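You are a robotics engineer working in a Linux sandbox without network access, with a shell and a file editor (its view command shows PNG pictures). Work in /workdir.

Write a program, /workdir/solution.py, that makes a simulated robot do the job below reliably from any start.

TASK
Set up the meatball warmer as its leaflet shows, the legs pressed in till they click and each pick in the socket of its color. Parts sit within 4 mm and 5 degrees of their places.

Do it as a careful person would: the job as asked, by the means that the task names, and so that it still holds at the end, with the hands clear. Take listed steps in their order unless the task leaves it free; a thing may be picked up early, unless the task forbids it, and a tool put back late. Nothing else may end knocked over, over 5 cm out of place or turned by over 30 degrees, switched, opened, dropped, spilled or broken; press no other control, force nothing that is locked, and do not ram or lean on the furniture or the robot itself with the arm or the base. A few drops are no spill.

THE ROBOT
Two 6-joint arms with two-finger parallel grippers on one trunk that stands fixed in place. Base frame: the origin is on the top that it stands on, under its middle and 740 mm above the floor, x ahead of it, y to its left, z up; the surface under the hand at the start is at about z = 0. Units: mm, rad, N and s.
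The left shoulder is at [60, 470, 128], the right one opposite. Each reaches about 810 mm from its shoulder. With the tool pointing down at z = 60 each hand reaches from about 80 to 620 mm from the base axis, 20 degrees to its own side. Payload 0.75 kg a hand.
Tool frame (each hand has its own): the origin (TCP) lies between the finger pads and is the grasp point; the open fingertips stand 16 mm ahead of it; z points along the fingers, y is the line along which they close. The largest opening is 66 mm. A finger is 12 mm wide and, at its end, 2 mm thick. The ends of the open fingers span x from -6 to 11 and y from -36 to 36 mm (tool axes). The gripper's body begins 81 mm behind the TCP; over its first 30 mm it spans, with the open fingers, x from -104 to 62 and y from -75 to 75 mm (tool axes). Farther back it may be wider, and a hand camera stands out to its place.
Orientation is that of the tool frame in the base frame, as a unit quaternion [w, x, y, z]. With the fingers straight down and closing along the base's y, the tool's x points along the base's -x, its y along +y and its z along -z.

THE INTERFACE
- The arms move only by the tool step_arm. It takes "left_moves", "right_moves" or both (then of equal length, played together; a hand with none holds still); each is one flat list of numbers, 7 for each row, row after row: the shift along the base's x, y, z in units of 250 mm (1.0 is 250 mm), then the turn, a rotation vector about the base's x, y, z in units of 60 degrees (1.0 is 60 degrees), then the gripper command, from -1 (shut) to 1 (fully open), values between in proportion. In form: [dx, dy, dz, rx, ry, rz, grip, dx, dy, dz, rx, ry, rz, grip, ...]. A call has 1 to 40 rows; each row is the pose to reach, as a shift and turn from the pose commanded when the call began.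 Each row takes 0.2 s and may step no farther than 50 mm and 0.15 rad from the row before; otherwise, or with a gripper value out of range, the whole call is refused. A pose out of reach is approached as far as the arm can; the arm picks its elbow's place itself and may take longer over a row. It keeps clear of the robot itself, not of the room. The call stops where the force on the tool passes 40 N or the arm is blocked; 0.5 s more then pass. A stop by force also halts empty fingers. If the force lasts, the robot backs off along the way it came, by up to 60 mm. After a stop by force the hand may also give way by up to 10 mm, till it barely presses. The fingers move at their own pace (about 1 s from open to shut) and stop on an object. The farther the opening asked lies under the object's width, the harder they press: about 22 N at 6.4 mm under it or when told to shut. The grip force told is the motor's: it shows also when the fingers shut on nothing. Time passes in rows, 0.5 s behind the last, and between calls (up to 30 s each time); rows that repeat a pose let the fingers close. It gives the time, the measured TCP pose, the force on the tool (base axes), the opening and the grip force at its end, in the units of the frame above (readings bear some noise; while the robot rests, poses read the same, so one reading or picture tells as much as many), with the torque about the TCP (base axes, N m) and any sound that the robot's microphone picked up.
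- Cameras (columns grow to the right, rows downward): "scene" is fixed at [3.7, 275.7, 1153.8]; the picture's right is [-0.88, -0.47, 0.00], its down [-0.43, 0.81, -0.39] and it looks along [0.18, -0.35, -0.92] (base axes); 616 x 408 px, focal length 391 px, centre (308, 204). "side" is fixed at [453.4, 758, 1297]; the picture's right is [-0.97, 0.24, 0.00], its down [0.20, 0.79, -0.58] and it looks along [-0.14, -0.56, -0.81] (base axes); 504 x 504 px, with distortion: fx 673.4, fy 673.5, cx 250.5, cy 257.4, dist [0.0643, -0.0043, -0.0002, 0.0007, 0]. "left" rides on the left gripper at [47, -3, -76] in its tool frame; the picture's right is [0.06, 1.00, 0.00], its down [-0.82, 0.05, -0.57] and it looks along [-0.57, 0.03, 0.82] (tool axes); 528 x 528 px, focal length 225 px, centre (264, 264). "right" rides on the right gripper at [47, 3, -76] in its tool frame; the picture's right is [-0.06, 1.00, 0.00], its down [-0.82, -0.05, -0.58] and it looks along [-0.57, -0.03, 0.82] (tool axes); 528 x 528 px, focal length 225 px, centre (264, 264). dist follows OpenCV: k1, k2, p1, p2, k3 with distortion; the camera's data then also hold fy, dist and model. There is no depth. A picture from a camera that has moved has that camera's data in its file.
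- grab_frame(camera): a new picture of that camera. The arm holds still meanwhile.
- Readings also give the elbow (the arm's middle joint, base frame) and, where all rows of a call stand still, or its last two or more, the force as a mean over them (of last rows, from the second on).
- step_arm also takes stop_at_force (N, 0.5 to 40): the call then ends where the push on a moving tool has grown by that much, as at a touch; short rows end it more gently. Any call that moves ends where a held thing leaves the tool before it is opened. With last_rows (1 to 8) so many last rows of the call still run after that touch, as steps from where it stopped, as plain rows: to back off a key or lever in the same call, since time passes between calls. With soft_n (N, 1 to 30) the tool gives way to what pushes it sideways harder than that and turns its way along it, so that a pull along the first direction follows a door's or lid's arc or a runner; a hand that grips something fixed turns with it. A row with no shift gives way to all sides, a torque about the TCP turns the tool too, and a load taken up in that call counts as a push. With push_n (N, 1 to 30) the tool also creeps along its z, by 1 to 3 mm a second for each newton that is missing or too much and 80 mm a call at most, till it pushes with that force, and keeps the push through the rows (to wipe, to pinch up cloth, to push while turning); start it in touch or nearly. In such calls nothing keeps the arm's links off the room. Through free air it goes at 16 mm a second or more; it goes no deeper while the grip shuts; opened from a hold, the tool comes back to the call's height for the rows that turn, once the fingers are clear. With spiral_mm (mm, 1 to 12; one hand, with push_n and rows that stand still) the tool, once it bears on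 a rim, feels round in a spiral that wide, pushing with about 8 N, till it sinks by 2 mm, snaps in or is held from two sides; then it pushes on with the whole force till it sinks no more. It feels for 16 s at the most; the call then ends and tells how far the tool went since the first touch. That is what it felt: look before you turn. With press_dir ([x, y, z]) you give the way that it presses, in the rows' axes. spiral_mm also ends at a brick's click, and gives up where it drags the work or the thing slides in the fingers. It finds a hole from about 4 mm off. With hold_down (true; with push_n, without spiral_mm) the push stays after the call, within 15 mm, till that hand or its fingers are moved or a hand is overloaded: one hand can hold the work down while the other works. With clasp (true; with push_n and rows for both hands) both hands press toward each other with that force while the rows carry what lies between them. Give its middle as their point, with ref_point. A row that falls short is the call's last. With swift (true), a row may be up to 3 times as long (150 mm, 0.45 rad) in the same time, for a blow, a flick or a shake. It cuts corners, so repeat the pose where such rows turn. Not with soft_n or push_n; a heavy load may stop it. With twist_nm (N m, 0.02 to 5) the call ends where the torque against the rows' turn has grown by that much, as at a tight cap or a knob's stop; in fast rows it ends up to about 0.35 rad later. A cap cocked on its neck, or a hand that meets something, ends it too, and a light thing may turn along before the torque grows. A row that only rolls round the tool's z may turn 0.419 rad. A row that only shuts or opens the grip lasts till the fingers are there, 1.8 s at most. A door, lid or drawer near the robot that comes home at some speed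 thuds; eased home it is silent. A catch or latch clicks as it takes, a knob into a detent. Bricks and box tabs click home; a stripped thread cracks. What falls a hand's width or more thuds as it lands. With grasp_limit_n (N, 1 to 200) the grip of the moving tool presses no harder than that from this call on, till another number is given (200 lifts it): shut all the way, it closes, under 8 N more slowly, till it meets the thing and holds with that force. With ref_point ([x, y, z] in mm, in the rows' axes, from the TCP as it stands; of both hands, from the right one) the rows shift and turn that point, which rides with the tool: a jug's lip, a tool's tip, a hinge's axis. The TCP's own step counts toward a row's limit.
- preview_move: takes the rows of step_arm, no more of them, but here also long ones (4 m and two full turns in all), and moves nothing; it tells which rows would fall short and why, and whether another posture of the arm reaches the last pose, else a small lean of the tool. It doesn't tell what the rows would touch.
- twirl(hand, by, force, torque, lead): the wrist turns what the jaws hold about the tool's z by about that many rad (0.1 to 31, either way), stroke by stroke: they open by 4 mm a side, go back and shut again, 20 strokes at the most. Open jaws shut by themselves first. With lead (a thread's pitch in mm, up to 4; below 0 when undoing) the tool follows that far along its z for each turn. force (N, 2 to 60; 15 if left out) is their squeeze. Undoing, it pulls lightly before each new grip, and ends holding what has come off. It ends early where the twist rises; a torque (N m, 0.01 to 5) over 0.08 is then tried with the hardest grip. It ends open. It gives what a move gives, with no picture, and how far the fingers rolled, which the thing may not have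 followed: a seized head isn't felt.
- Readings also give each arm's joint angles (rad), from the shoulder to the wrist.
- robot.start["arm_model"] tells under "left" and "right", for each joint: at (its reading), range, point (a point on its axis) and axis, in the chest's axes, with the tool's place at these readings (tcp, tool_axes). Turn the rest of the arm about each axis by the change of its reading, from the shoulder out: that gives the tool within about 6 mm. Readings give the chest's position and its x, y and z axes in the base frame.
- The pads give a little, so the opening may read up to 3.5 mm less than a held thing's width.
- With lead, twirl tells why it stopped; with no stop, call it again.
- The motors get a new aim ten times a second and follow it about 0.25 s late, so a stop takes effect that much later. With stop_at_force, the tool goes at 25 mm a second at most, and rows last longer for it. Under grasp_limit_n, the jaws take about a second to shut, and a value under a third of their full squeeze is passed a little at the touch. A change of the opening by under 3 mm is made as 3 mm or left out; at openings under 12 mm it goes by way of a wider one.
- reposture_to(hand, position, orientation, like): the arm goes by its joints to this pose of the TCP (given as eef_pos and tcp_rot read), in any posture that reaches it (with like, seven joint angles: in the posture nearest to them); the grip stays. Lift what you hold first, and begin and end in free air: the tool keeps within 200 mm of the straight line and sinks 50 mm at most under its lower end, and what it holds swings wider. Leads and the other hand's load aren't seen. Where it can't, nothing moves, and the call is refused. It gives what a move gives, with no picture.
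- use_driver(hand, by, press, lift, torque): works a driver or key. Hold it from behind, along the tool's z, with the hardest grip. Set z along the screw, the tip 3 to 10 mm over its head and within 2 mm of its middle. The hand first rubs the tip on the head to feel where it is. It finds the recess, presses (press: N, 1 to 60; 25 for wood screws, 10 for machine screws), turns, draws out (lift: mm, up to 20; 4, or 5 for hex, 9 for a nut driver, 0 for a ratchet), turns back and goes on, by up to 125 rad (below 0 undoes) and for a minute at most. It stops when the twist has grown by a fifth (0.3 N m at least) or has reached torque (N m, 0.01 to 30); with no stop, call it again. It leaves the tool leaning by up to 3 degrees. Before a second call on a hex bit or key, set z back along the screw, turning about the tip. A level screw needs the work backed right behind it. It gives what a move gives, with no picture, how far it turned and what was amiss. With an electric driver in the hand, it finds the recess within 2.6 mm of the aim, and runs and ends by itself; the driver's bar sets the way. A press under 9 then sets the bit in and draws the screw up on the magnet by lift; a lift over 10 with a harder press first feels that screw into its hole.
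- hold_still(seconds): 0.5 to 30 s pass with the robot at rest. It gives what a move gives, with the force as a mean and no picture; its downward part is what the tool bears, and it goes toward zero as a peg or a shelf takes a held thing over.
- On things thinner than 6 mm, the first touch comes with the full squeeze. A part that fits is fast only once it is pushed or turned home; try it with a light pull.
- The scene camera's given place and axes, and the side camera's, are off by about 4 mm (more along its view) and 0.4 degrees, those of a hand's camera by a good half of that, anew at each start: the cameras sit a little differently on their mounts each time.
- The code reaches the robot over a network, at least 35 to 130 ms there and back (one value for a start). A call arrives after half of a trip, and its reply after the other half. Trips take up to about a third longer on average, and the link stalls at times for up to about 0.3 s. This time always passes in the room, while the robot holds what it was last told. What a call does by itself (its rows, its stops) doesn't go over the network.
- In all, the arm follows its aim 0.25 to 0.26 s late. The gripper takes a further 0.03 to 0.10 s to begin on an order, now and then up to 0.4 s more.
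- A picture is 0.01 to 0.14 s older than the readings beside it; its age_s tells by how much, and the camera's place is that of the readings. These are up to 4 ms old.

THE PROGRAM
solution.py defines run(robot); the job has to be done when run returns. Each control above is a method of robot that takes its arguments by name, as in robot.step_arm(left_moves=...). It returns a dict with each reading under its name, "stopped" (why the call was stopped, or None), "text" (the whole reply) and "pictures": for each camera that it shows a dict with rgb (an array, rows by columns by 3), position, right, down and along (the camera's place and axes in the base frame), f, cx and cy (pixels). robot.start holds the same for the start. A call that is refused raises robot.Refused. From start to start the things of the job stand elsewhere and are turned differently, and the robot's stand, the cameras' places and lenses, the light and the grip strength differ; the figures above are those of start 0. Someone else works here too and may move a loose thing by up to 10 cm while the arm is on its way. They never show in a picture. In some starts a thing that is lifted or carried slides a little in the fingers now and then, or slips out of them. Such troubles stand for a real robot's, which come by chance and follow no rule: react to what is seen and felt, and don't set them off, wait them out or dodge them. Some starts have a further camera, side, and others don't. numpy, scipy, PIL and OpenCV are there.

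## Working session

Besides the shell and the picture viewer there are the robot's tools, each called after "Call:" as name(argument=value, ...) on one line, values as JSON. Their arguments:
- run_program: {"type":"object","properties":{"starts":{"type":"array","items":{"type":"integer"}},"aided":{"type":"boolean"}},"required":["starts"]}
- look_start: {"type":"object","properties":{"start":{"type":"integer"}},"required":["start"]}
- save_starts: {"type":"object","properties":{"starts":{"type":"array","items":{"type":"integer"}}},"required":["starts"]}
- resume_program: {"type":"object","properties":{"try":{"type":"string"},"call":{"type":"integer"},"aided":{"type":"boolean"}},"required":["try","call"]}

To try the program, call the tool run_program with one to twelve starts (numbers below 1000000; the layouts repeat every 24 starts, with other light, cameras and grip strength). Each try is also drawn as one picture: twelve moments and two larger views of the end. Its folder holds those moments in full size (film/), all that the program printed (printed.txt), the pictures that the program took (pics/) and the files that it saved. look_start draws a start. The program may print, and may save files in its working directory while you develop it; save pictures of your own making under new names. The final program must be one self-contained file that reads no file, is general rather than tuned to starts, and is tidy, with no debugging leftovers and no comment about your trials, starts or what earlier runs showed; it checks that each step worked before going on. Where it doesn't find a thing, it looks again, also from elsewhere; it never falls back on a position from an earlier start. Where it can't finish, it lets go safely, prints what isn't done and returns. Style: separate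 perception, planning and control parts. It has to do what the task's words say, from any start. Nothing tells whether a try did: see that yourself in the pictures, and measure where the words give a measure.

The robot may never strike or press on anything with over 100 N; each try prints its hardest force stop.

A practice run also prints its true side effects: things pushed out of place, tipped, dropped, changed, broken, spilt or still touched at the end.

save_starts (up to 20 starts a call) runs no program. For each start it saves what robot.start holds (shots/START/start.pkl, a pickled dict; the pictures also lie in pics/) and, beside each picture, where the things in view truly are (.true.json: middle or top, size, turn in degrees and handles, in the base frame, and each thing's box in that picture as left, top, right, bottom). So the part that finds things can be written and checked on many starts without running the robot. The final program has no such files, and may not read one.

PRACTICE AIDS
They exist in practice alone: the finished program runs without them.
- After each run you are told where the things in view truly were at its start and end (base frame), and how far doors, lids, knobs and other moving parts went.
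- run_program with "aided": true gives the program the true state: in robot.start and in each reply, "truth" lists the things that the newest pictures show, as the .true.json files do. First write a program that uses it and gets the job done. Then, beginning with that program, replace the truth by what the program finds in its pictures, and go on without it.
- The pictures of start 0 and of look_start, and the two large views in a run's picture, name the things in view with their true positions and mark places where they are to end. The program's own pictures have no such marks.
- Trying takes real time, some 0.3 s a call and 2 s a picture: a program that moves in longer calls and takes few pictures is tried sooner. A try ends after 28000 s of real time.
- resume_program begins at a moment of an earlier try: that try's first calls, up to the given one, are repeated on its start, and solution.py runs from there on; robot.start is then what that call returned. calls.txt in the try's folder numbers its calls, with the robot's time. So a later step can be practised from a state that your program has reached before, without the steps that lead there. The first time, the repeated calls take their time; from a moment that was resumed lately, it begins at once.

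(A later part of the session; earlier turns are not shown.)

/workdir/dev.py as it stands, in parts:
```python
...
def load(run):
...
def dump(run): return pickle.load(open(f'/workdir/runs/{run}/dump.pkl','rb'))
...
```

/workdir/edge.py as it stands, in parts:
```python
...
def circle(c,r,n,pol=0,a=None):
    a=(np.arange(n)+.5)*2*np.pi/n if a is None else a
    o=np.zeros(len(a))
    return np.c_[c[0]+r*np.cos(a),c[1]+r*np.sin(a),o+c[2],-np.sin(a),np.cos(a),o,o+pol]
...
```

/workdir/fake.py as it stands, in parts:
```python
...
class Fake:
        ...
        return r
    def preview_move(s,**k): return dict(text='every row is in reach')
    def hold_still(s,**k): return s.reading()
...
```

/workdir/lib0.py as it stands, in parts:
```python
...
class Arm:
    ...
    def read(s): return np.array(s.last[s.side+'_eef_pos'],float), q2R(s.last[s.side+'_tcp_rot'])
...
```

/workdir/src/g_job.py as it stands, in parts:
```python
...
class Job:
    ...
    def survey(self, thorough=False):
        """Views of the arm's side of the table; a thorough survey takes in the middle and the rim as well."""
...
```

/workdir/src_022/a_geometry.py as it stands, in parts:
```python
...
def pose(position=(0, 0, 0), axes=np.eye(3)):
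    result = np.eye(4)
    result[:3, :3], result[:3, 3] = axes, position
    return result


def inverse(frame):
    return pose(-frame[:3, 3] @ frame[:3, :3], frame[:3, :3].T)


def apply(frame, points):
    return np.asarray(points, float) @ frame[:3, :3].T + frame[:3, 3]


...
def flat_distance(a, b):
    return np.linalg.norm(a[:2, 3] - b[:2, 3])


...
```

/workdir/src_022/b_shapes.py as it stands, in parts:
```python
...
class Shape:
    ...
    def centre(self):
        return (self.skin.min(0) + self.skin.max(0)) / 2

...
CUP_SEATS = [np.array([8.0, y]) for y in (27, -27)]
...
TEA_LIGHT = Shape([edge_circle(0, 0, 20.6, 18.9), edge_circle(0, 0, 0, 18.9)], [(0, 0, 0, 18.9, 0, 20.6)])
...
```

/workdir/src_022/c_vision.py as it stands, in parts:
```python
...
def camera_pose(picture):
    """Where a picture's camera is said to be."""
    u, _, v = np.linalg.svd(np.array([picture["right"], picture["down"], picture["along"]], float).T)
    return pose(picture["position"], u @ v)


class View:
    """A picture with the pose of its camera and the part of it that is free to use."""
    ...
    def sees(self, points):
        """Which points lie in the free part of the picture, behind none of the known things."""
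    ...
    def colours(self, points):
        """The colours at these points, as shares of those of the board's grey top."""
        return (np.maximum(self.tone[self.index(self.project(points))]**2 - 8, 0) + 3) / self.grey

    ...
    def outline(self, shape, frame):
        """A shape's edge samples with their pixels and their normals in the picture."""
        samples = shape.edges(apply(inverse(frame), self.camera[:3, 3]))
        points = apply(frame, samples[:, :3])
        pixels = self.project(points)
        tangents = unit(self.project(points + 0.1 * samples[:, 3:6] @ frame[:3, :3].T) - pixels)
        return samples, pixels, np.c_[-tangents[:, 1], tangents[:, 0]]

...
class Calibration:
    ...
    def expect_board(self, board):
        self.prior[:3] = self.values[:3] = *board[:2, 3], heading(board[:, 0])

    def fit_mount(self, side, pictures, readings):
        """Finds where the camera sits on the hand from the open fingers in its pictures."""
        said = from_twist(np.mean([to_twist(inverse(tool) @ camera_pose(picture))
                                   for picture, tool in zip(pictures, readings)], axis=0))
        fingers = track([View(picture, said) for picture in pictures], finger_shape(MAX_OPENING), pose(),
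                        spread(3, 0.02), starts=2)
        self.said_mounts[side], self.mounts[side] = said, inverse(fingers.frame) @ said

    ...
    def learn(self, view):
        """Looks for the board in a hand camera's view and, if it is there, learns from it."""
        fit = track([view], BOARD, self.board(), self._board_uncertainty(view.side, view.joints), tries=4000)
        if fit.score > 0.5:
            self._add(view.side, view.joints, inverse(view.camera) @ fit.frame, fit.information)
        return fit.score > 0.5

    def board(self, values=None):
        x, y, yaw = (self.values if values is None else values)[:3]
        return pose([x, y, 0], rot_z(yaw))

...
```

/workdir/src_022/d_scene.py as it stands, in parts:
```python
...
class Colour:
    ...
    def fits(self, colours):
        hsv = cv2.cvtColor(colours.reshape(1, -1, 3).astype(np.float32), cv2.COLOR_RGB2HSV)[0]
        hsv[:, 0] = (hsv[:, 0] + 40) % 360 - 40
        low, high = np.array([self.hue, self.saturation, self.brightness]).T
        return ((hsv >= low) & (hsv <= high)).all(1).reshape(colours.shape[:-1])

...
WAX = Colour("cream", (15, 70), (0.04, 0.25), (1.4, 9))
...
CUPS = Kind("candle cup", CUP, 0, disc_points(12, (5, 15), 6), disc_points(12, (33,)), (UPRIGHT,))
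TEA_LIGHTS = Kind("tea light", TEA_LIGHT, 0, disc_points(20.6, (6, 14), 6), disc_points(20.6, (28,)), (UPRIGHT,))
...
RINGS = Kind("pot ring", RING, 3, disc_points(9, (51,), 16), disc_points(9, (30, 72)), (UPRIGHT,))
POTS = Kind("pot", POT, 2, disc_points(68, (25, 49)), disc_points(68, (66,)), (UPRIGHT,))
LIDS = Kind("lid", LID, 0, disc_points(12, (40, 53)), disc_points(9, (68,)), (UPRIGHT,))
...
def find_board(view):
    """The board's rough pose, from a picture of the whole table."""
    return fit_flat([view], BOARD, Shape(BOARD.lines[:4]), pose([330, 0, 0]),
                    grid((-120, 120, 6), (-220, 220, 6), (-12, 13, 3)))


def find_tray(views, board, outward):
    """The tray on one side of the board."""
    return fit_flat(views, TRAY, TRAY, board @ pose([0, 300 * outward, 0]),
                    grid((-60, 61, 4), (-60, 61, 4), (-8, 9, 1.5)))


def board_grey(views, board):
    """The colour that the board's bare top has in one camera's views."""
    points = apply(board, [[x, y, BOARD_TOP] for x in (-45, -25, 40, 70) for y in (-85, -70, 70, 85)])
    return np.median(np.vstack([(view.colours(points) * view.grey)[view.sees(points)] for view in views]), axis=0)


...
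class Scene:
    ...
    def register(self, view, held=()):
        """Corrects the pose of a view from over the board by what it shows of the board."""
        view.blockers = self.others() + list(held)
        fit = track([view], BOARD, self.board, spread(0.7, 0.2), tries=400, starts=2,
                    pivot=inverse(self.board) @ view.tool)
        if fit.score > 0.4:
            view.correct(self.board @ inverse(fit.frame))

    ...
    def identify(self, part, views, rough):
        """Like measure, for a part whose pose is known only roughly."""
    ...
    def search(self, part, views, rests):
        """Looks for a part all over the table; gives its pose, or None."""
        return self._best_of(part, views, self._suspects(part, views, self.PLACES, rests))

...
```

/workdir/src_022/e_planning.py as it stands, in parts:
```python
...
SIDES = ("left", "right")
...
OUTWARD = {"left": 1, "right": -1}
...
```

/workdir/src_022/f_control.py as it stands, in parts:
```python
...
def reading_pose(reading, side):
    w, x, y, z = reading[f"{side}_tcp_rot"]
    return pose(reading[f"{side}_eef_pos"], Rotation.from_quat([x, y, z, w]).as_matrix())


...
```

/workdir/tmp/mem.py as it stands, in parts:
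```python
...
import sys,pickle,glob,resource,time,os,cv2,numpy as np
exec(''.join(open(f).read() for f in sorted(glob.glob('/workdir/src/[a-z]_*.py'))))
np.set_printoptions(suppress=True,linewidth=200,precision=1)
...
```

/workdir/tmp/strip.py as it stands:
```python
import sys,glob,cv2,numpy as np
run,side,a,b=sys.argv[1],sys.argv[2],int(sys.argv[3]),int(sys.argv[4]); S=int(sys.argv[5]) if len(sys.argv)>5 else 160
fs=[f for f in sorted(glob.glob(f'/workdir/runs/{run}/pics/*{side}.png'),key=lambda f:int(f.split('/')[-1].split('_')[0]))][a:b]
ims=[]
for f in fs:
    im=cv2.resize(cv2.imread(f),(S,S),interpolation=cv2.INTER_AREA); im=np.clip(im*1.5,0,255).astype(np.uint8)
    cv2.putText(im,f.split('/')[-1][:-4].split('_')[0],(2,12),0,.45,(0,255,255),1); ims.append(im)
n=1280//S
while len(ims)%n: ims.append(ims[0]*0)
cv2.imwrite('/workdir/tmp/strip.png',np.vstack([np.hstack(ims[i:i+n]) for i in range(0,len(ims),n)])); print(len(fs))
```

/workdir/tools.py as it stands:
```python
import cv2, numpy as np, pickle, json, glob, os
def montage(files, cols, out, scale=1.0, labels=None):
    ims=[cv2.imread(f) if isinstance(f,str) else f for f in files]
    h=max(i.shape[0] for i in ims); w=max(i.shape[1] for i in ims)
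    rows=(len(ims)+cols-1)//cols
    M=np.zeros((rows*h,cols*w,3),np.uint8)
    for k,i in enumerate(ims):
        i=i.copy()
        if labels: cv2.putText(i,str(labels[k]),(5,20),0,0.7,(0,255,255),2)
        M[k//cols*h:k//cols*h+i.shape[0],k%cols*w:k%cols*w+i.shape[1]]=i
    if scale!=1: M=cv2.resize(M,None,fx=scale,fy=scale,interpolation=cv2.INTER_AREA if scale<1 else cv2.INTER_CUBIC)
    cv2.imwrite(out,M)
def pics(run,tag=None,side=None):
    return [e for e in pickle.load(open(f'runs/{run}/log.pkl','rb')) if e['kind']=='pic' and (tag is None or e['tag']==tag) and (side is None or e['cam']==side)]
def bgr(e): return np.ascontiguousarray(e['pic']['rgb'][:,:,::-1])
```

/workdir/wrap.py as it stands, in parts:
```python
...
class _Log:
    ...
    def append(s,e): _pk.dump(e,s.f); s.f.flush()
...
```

```bash
cd /workdir; python3 tmp/strip.py 022_start2031 right 8 16 320; cat dev.py | head -60
```

```text
8
import glob, pickle, json, sys
exec(''.join(open(f).read() for f in sorted(glob.glob('/workdir/src/[a-e]_*.py'))))
from tools import montage, pics, bgr
np.set_printoptions(suppress=True,linewidth=200,precision=2)
def reading_pose(r,side):
    w,x,y,z=r[side+'_tcp_rot']; return pose(r[side+'_eef_pos'],Rotation.from_quat([x,y,z,w]).as_matrix())
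def draw(v,items,scale=2,crop=None,gamma=1):
    im=cv2.resize((255*(np.clip(v.tone**2-8,0,255)[:,:,::-1]/255.)**gamma).astype(np.uint8),None,fx=scale,fy=scale,interpolation=cv2.INTER_CUBIC); allp=[]
    for k,(sh,fr) in enumerate(items):
        S,px,n=v.outline(sh,fr); ok=v.sees(apply(fr,S[:,:3])); allp.append(px)
        for u,o in zip((px+.5)*scale-.5,ok):
            if o: cv2.circle(im,(int(round(u[0])),int(round(u[1]))),1,[(0,255,0),(255,0,255),(255,255,0)][k%3],-1)
    if crop:
        c=np.clip((allp[0].min(0)+allp[0].max(0))/2*scale,crop//2,np.array(im.shape[1::-1])-crop//2).astype(int); im=im[c[1]-crop//2:c[1]+crop//2,c[0]-crop//2:c[0]+crop//2]
    return im
def calibrate_old(run,guess):
    P=pics(run); given={}; mounts={}
    for side in ('left','right'):
        E=[e for e in P if e['cam']==side]
        given[side]=from_twist(np.mean([to_twist(inverse(reading_pose(e['r'],side))@camera_pose(e['pic'])) for e in E],0))
        V=[View(e['pic'],given[side]) for e in E if e['tag']=='board'][:3]
        f=track(V,finger_shape(66),np.eye(4),spread(3,0.02)); mounts[side]=inverse(f.frame)@given[side]
    cal=Calibration(guess,mounts)
    def view(e):
        side=e['cam']; q=solve_joints(side,camera_pose(e['pic'])@inverse(given[side])); v=View(e['pic'],cal.camera(side,q)); v.mask_fingers(cal.tool(side,q),e['r'][side+'_width']); v.q=q; return v
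    B=[e for e in P if e['tag']=='board']; n=len(B)//2
    for e in B[:8]+B[n:n+8]:
        v=view(e); f=track([v],BOARD,cal.board(),cal.board_uncertainty(e['cam'],v.q),4000)
        if f.score>.5: cal.add(e['cam'],v.q,inverse(v.camera)@f.frame,f.information)
        else: print('miss',f.score)
    return cal,view,P
def load(run):
    f=open(f'/workdir/runs/{run}/log.pkl','rb'); L=[]
    while f.peek(1): L.append(pickle.load(f))
    return L[0] if isinstance(L[0],list) else L
def unpack(r):
    r=dict(r)
    if r.get('pictures'): r['pictures']={k:dict(p,rgb=cv2.imdecode(p['rgb'],1)) for k,p in r['pictures'].items()}
    return r
def cmds(L,side):
    T=reading_pose(L[0][2],side); out=[]
    for n,(name,kw,r) in enumerate(L):
        if name=='step_arm' and side+'_moves' in kw and 'refused' not in r:
            R=np.reshape(kw[side+'_moves'],(-1,7)); x=R[-1]; T=pose(T[:3,3]+x[:3]*250,rotation(x[3:6]*60*DEG)@T[:3,:3])
            qj=np.array(r[side+'_joint angles'])[[0,1,3,4,5,6]]*(np.array([-1,1,1,-1,1,-1]) if side=='left' else 1)
            out.append((n,len(R),solve_joints(side,T),solve_joints(side,reading_pose(r,side)),qj))
    return out
def c8(k):
    D=pickle.load(open(f'/workdir/tmp/c8_{k}.pkl','rb')); cal=Calibration({}); cal.__dict__.update(D['cal'])
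    V={s:[cal.view(s,p[0],65.9) for p in D['P'][s]] for s in ('left','right')}
    for s in V:
        for v,p in zip(V[s],D['P'][s]): v.truth=p[2]
    return cal,V,D

_L={}
def dump(run): return pickle.load(open(f'/workdir/runs/{run}/dump.pkl','rb'))
def restore(run,d):
    if run not in _L: _L.clear(); _L[run]=load(run)
    class C:
        def board(s): return d['board']
```

View /workdir/tmp/strip.png

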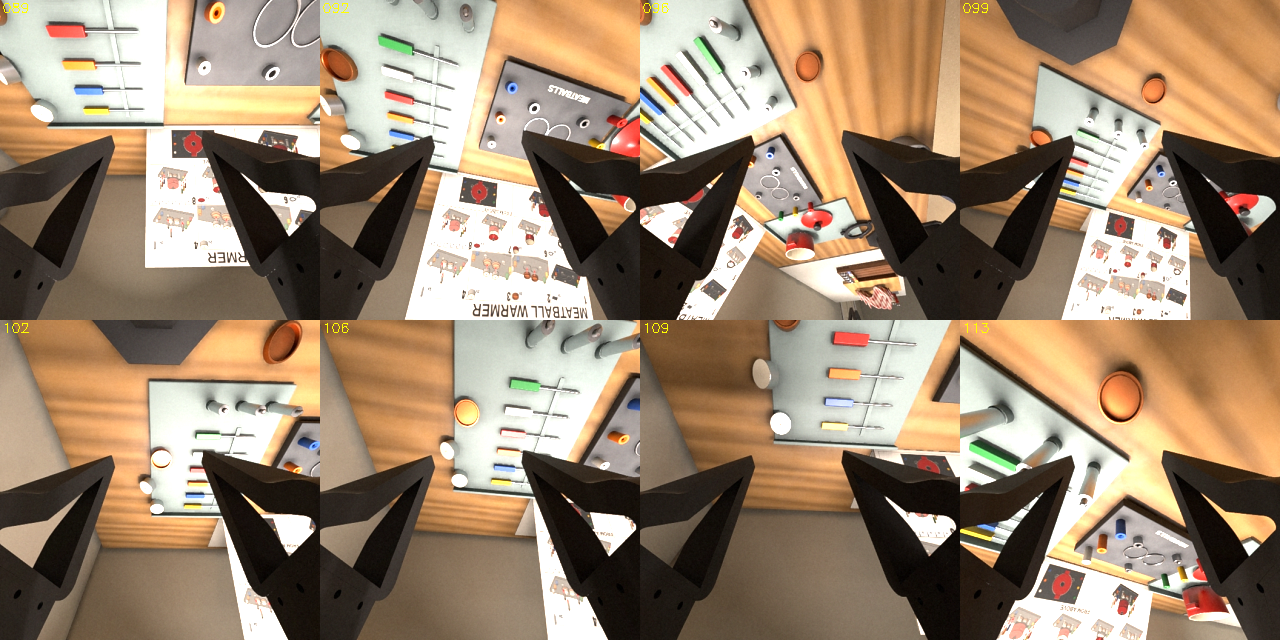

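Call:
save_starts(starts=[2030,2031,2035])

```text
shots/2030: start.pkl, pics/000_scene.true.json, pics/000_right.true.json, pics/000_left.true.json, pics/000_side.true.json
shots/2031: start.pkl, pics/000_scene.true.json, pics/000_right.true.json, pics/000_left.true.json, pics/000_side.true.json
shots/2035: start.pkl, pics/000_scene.true.json, pics/000_right.true.json, pics/000_left.true.json, pics/000_side.true.json
```

```bash
cd /workdir && cat runs/022_start2031/pics/089_right.json | cut -c1-400; echo; ls runs/022_start2031/pics | grep png | sort -n | head -48 | tr '\n' ' '; cat tools.py | head -30
```

```text
{"position": [324.2, -229.5, 277.7], "right": [-0.0269, 0.9996, 0.0026], "down": [0.6028, 0.0142, 0.7977], "along": [0.7974, 0.0231, -0.603], "f": 224.9, "cx": 264.0, "cy": 264.0, "age_s": 0.034}

000_left.png 000_right.png 000_scene.png 000_side.png 001_scene.png 007_left.png 010_left.png 014_left.png 017_left.png 021_left.png 024_left.png 028_left.png 034_right.png 038_right.png 041_right.png 045_right.png 048_right.png 052_right.png 055_right.png 062_left.png 066_left.png 069_left.png 073_left.png 076_left.png 079_left.png 083_left.png 089_right.png 092_right.png 096_right.png 099_right.png 102_right.png 106_right.png 109_right.png 113_right.png 117_right.png 120_right.png 130_right.png 134_right.png 147_right.png 150_right.png 154_right.png 158_right.png 161_right.png 171_right.png 175_right.png 187_right.png 190_right.png 193_right.png import cv2, numpy as np, pickle, json, glob, os
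def montage(files, cols, out, scale=1.0, labels=None):
    ims=[cv2.imread(f) if isinstance(f,str) else f for f in files]
    h=max(i.shape[0] for i in ims); w=max(i.shape[1] for i in ims)
    rows=(len(ims)+cols-1)//cols
    M=np.zeros((rows*h,cols*w,3),np.uint8)
    for k,i in enumerate(ims):
        i=i.copy()
        if labels: cv2.putText(i,str(labels[k]),(5,20),0,0.7,(0,255,255),2)
        M[k//cols*h:k//cols*h+i.shape[0],k%cols*w:k%cols*w+i.shape[1]]=i
    if scale!=1: M=cv2.resize(M,None,fx=scale,fy=scale,interpolation=cv2.INTER_AREA if scale<1 else cv2.INTER_CUBIC)
    cv2.imwrite(out,M)
def pics(run,tag=None,side=None):
    return [e for e in pickle.load(open(f'runs/{run}/log.pkl','rb')) if e['kind']=='pic' and (tag is None or e['tag']==tag) and (side is None or e['cam']==side)]
def bgr(e): return np.ascontiguousarray(e['pic']['rgb'][:,:,::-1])
```

```bash
cd /workdir && cat > rp.py <<'E'
"""offline replay of a plain (non-dev) try from its saved pictures"""
import glob,pickle,sys,time,json,os
exec(''.join(open(f).read() for f in sorted(glob.glob('/workdir/src/[a-z]_*.py'))))
from tools import montage
np.set_printoptions(suppress=True,linewidth=200,precision=2)
def draw(v,items,scale=2,crop=None,gamma=1):
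    im=cv2.resize((255*(np.clip(v.tone**2-8,0,255)[:,:,::-1]/255.)**gamma).astype(np.uint8),None,fx=scale,fy=scale,interpolation=cv2.INTER_CUBIC); allp=[]
    for k,(sh,fr) in enumerate(items):
        S,px,n=v.outline(sh,fr); ok=v.sees(apply(fr,S[:,:3])); allp.append(px)
        for u,o in zip((px+.5)*scale-.5,ok):
            if o: cv2.circle(im,(int(round(u[0])),int(round(u[1]))),1,[(0,255,0),(255,0,255),(255,255,0)][k%3],-1)
    if crop:
        c=np.clip((allp[0].min(0)+allp[0].max(0))/2*scale,crop//2,np.array(im.shape[1::-1])-crop//2).astype(int); im=im[c[1]-crop//2:c[1]+crop//2,c[0]-crop//2:c[0]+crop//2]
    return im
class Rob:
    class Refused(Exception): pass
    def preview_move(s,**k): return dict(text='every row is in reach')
class Try:
    def __init__(s,name):
        s.dir='/workdir/runs/'+name.replace('s','_start'); start=int(name.split('s')[1])
        s.files={int(os.path.basename(f).split('_')[0]):f for f in glob.glob(s.dir+'/pics/*.png') if '/000_' not in f}
        s.order=sorted(s.files); rob=Rob()
        rob.start=pickle.load(open(f'/workdir/shots/{start%24}/start.pkl','rb')); s.job=j=Job(rob); c=j.calibration
        for side in SIDES:
            if os.path.exists(f'/workdir/shots/{start}/start.pkl'):
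                st=pickle.load(open(f'/workdir/shots/{start}/start.pkl','rb')); c.said_mounts[side]=c.mounts[side]=inverse(reading_pose(st,side))@camera_pose(st['pictures'][side])
        s.scene=j.scene; cache=f'/workdir/tmp/cal_{name}.pkl'
        runs=[]
        for n in s.order[1:]:
            if not runs or s.side(runs[-1][-1])!=s.side(n): runs.append([])
            runs[-1].append(n)
        s.board_pics=dict(left=runs[0],right=runs[1]); s.survey=dict(left=runs[2],right=runs[3][:7])
        if os.path.exists(cache): d=pickle.load(open(cache,'rb')); c.__dict__.update(d['cal']); j.greys=d['greys']; s.scene.trays=d['trays']; return
        c.expect_board(find_board(View(s.pic(s.order[0]))).frame)
        for side in SIDES:
            P=[s.pic(n) for n in s.board_pics[side]]
            c.fit_mount(side,P,[camera_pose(p)@inverse(c.said_mounts[side]) for p in P])
            for p in P: c.learn(c.view(side,p,66))
            j.greys[side]=board_grey([c.view(side,p,66) for p in P],c.board())
        s.scene.trays=[find_tray([s.view(n) for n in s.survey[side]],c.board(),OUTWARD[side]).frame for side in SIDES]
        pickle.dump(dict(cal=c.__dict__,greys=j.greys,trays=s.scene.trays),open(cache,'wb'))
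    def side(s,n): return s.files[n].split('_')[-1][:-4]
    def pic(s,n):
        p=json.load(open(s.files[n][:-4]+'.json')); p['rgb']=cv2.imread(s.files[n])[:,:,::-1]; return p
    def view(s,n,opening=66):
        v=s.job.calibration.view(s.side(n),s.pic(n),opening); v.grey=s.job.greys[s.side(n)]; v.n=n
        if flat_distance(v.tool,s.scene.board)<200: s.scene.register(v)
        return v
    def prepare(s):
        V={side:[s.view(n) for n in s.survey[side]] for side in SIDES}
        for part in s.scene.parts:
            part.frame=None
        for part in s.scene.parts:
            part.frame=s.scene.search(part,V['left' if part.kind in (POTS,LIDS,RINGS) else 'right'],part.kind.rests[:1])
        return V
def hsv(c):
    h=cv2.cvtColor(np.asarray(c,np.float32).reshape(1,-1,3),cv2.COLOR_RGB2HSV)[0]; h[:,0]=(h[:,0]+40)%360-40; return h
E
python3 - <<'E'
from rp import *
T=Try('022s2031'); V=T.prepare(); print(T.scene.board[:2,3],T.job.greys)
for p in T.scene.parts: print(p,None if p.frame is None else p.centre.round(),end='; ')
print()
off=T.scene.board[:3,3]-[334,-50,0]
for c in ([473,-463,10],[402,-486,8]):
  f=pose(np.array(c)+off); part=T.scene.parts[6]
  for v in V['right']:
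    P=apply(f,TEA_LIGHTS.patch)
    if v.sees(P).mean()>.5: print(c,v.n,np.median(hsv(v.colours(P)),0),WAX.fits(v.colours(P)).mean(),(np.median(v.colours(P)*v.grey,0)).round())
E
```

```text
[331.81 -49.81] {'left': array([112.29, 102.51,  96.86]), 'right': array([129.43, 123.1 , 119.99])}
pot [413. 272.  44.]; lid [295. 169.  29.]; pot ring [182. 326.  15.]; candle cup [ 131. -272.    7.]; tea light [ 396. -486.   20.]; candle cup [ 322. -453.   17.]; tea light [ 467. -463.   23.]; leg [ 213. -363.   45.]; leg [ 214. -254.   45.]; leg [ 214. -308.   45.]; red pick [ 349. -322.   16.]; orange pick [ 389. -322.   18.]; yellow pick [ 468. -323.   16.]; green pick [ 269. -321.   16.]; blue pick [ 429. -323.   16.]; white pick [ 310. -322.   16.]; 
```

```bash
cd /workdir && ls runs/022_start2031/pics | grep png | sort -n | sed -n 48,60p | tr '\n' ' '; python3 - <<'E'
from rp import *
T=Try('022s2031'); V=T.prepare(); sc=T.scene
cups=[p for p in sc.parts if p.kind is CUPS]; teas=[p for p in sc.parts if p.kind is TEA_LIGHTS]
for c,s in zip(cups,CUP_SEATS): c.frame=sc.board@pose([*s,21])
t=teas[0]; t.frame=sc.board@pose([8,27,25.3])
ns=[n for n in T.order if n>212][:6]; ims=[]
for n in ns:
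    v=T.view(n); P=apply(t.frame,TEA_LIGHTS.patch); f,m=sc.identify(t,[v],t.frame)
    print(n,v.sees(P).mean(),np.median(hsv(v.colours(P)),0),WAX.fits(v.colours(P)).mean(),(np.median(v.colours(P)*v.grey,0)).round(),'merit',round(m,2))
    ims.append(draw(v,[(TEA_LIGHT,t.frame)],2,400))
montage(ims,3,'tmp/o.png',1,ns)
E
```

```text
193_right.png 197_right.png 200_right.png 210_right.png 213_right.png 227_right.png 231_right.png 234_right.png 237_right.png 241_right.png 244_right.png 247_right.png 250_right.png 213 1.0 [38.63  0.12  1.79] 0.5833333333333334 [228. 211. 190.] merit 0.59
227 1.0 [200.46   0.07   2.14] 0.0 [257. 257. 257.] merit 0.81
231 1.0 [121.93   0.05   2.08] 0.0 [258. 256. 239.] merit 0.88
234 1.0 [201.25   0.07   2.15] 0.0 [257. 257. 258.] merit 0.83
237 1.0 [200.65   0.07   2.14] 0.0 [258. 257. 257.] merit 0.86
241 0.16666666666666666 [199.55   0.07   2.14] 0.0 [257. 257. 256.] merit 0.76
```

View /workdir/tmp/o.png

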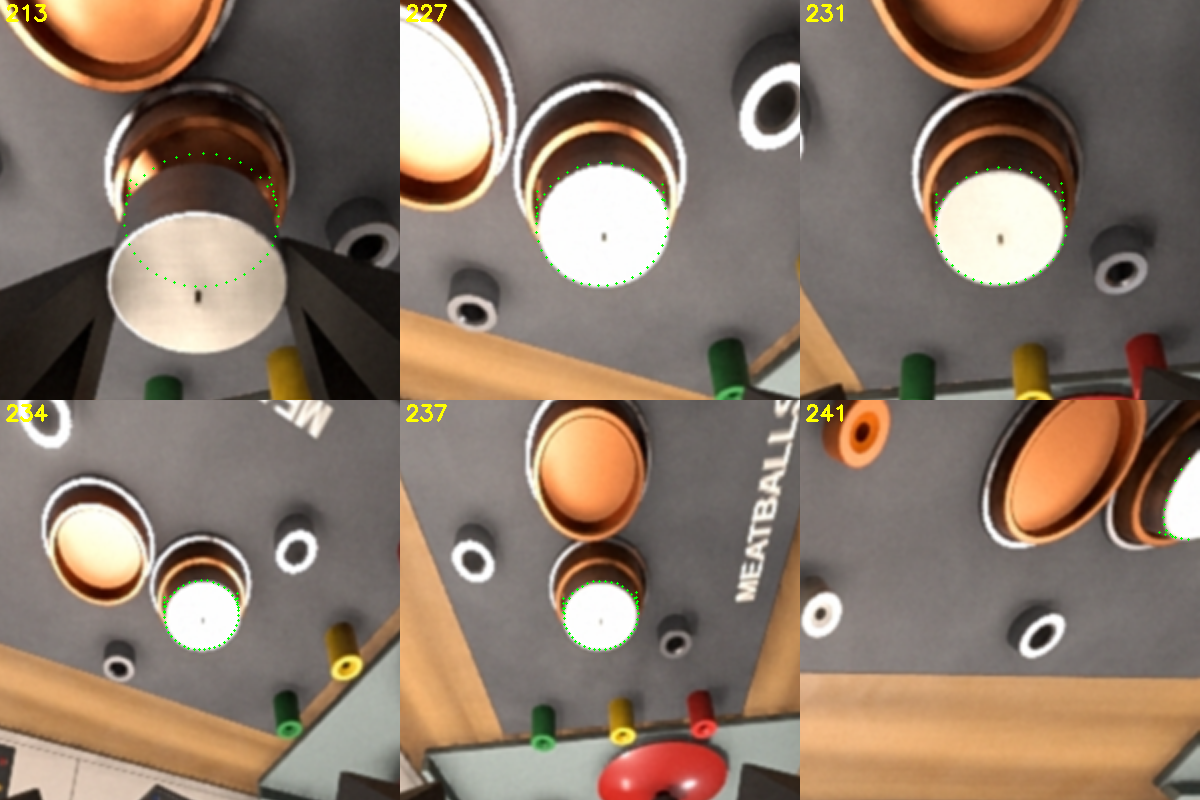

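```bash
cd /workdir && python3 - <<'E'
from rp import *
T=Try('022s2035'); ns=[n for n in T.order if n>400]; print(len(ns),' '.join(f'{n}{T.side(n)[0]}' for n in ns))
E
python3 tmp/strip.py 022_start2035 right 56 96 160
```

```text
105 403r 406r 409r 430r 435r 438r 447r 458r 461r 465r 468r 472r 481r 485r 498r 501r 504r 507r 511r 514r 517r 520r 523r 526r 529r 532r 535r 538r 541r 544r 551l 554l 557l 560l 564l 567l 570l 573l 577l 580l 583l 586l 590l 593l 596l 599l 603l 606l 609l 612l 615l 619l 622l 625l 628l 631l 635l 638l 641l 644l 647l 650l 653l 657l 660l 663l 666l 669l 672l 675l 679l 682l 685l 688l 691l 695l 698l 701l 704l 707l 710l 713l 716l 720l 723l 726l 729l 732l 735l 738l 741l 745l 748l 751l 754l 757l 760l 763l 766l 770l 773l 776l 779l 782l 785l
29
```

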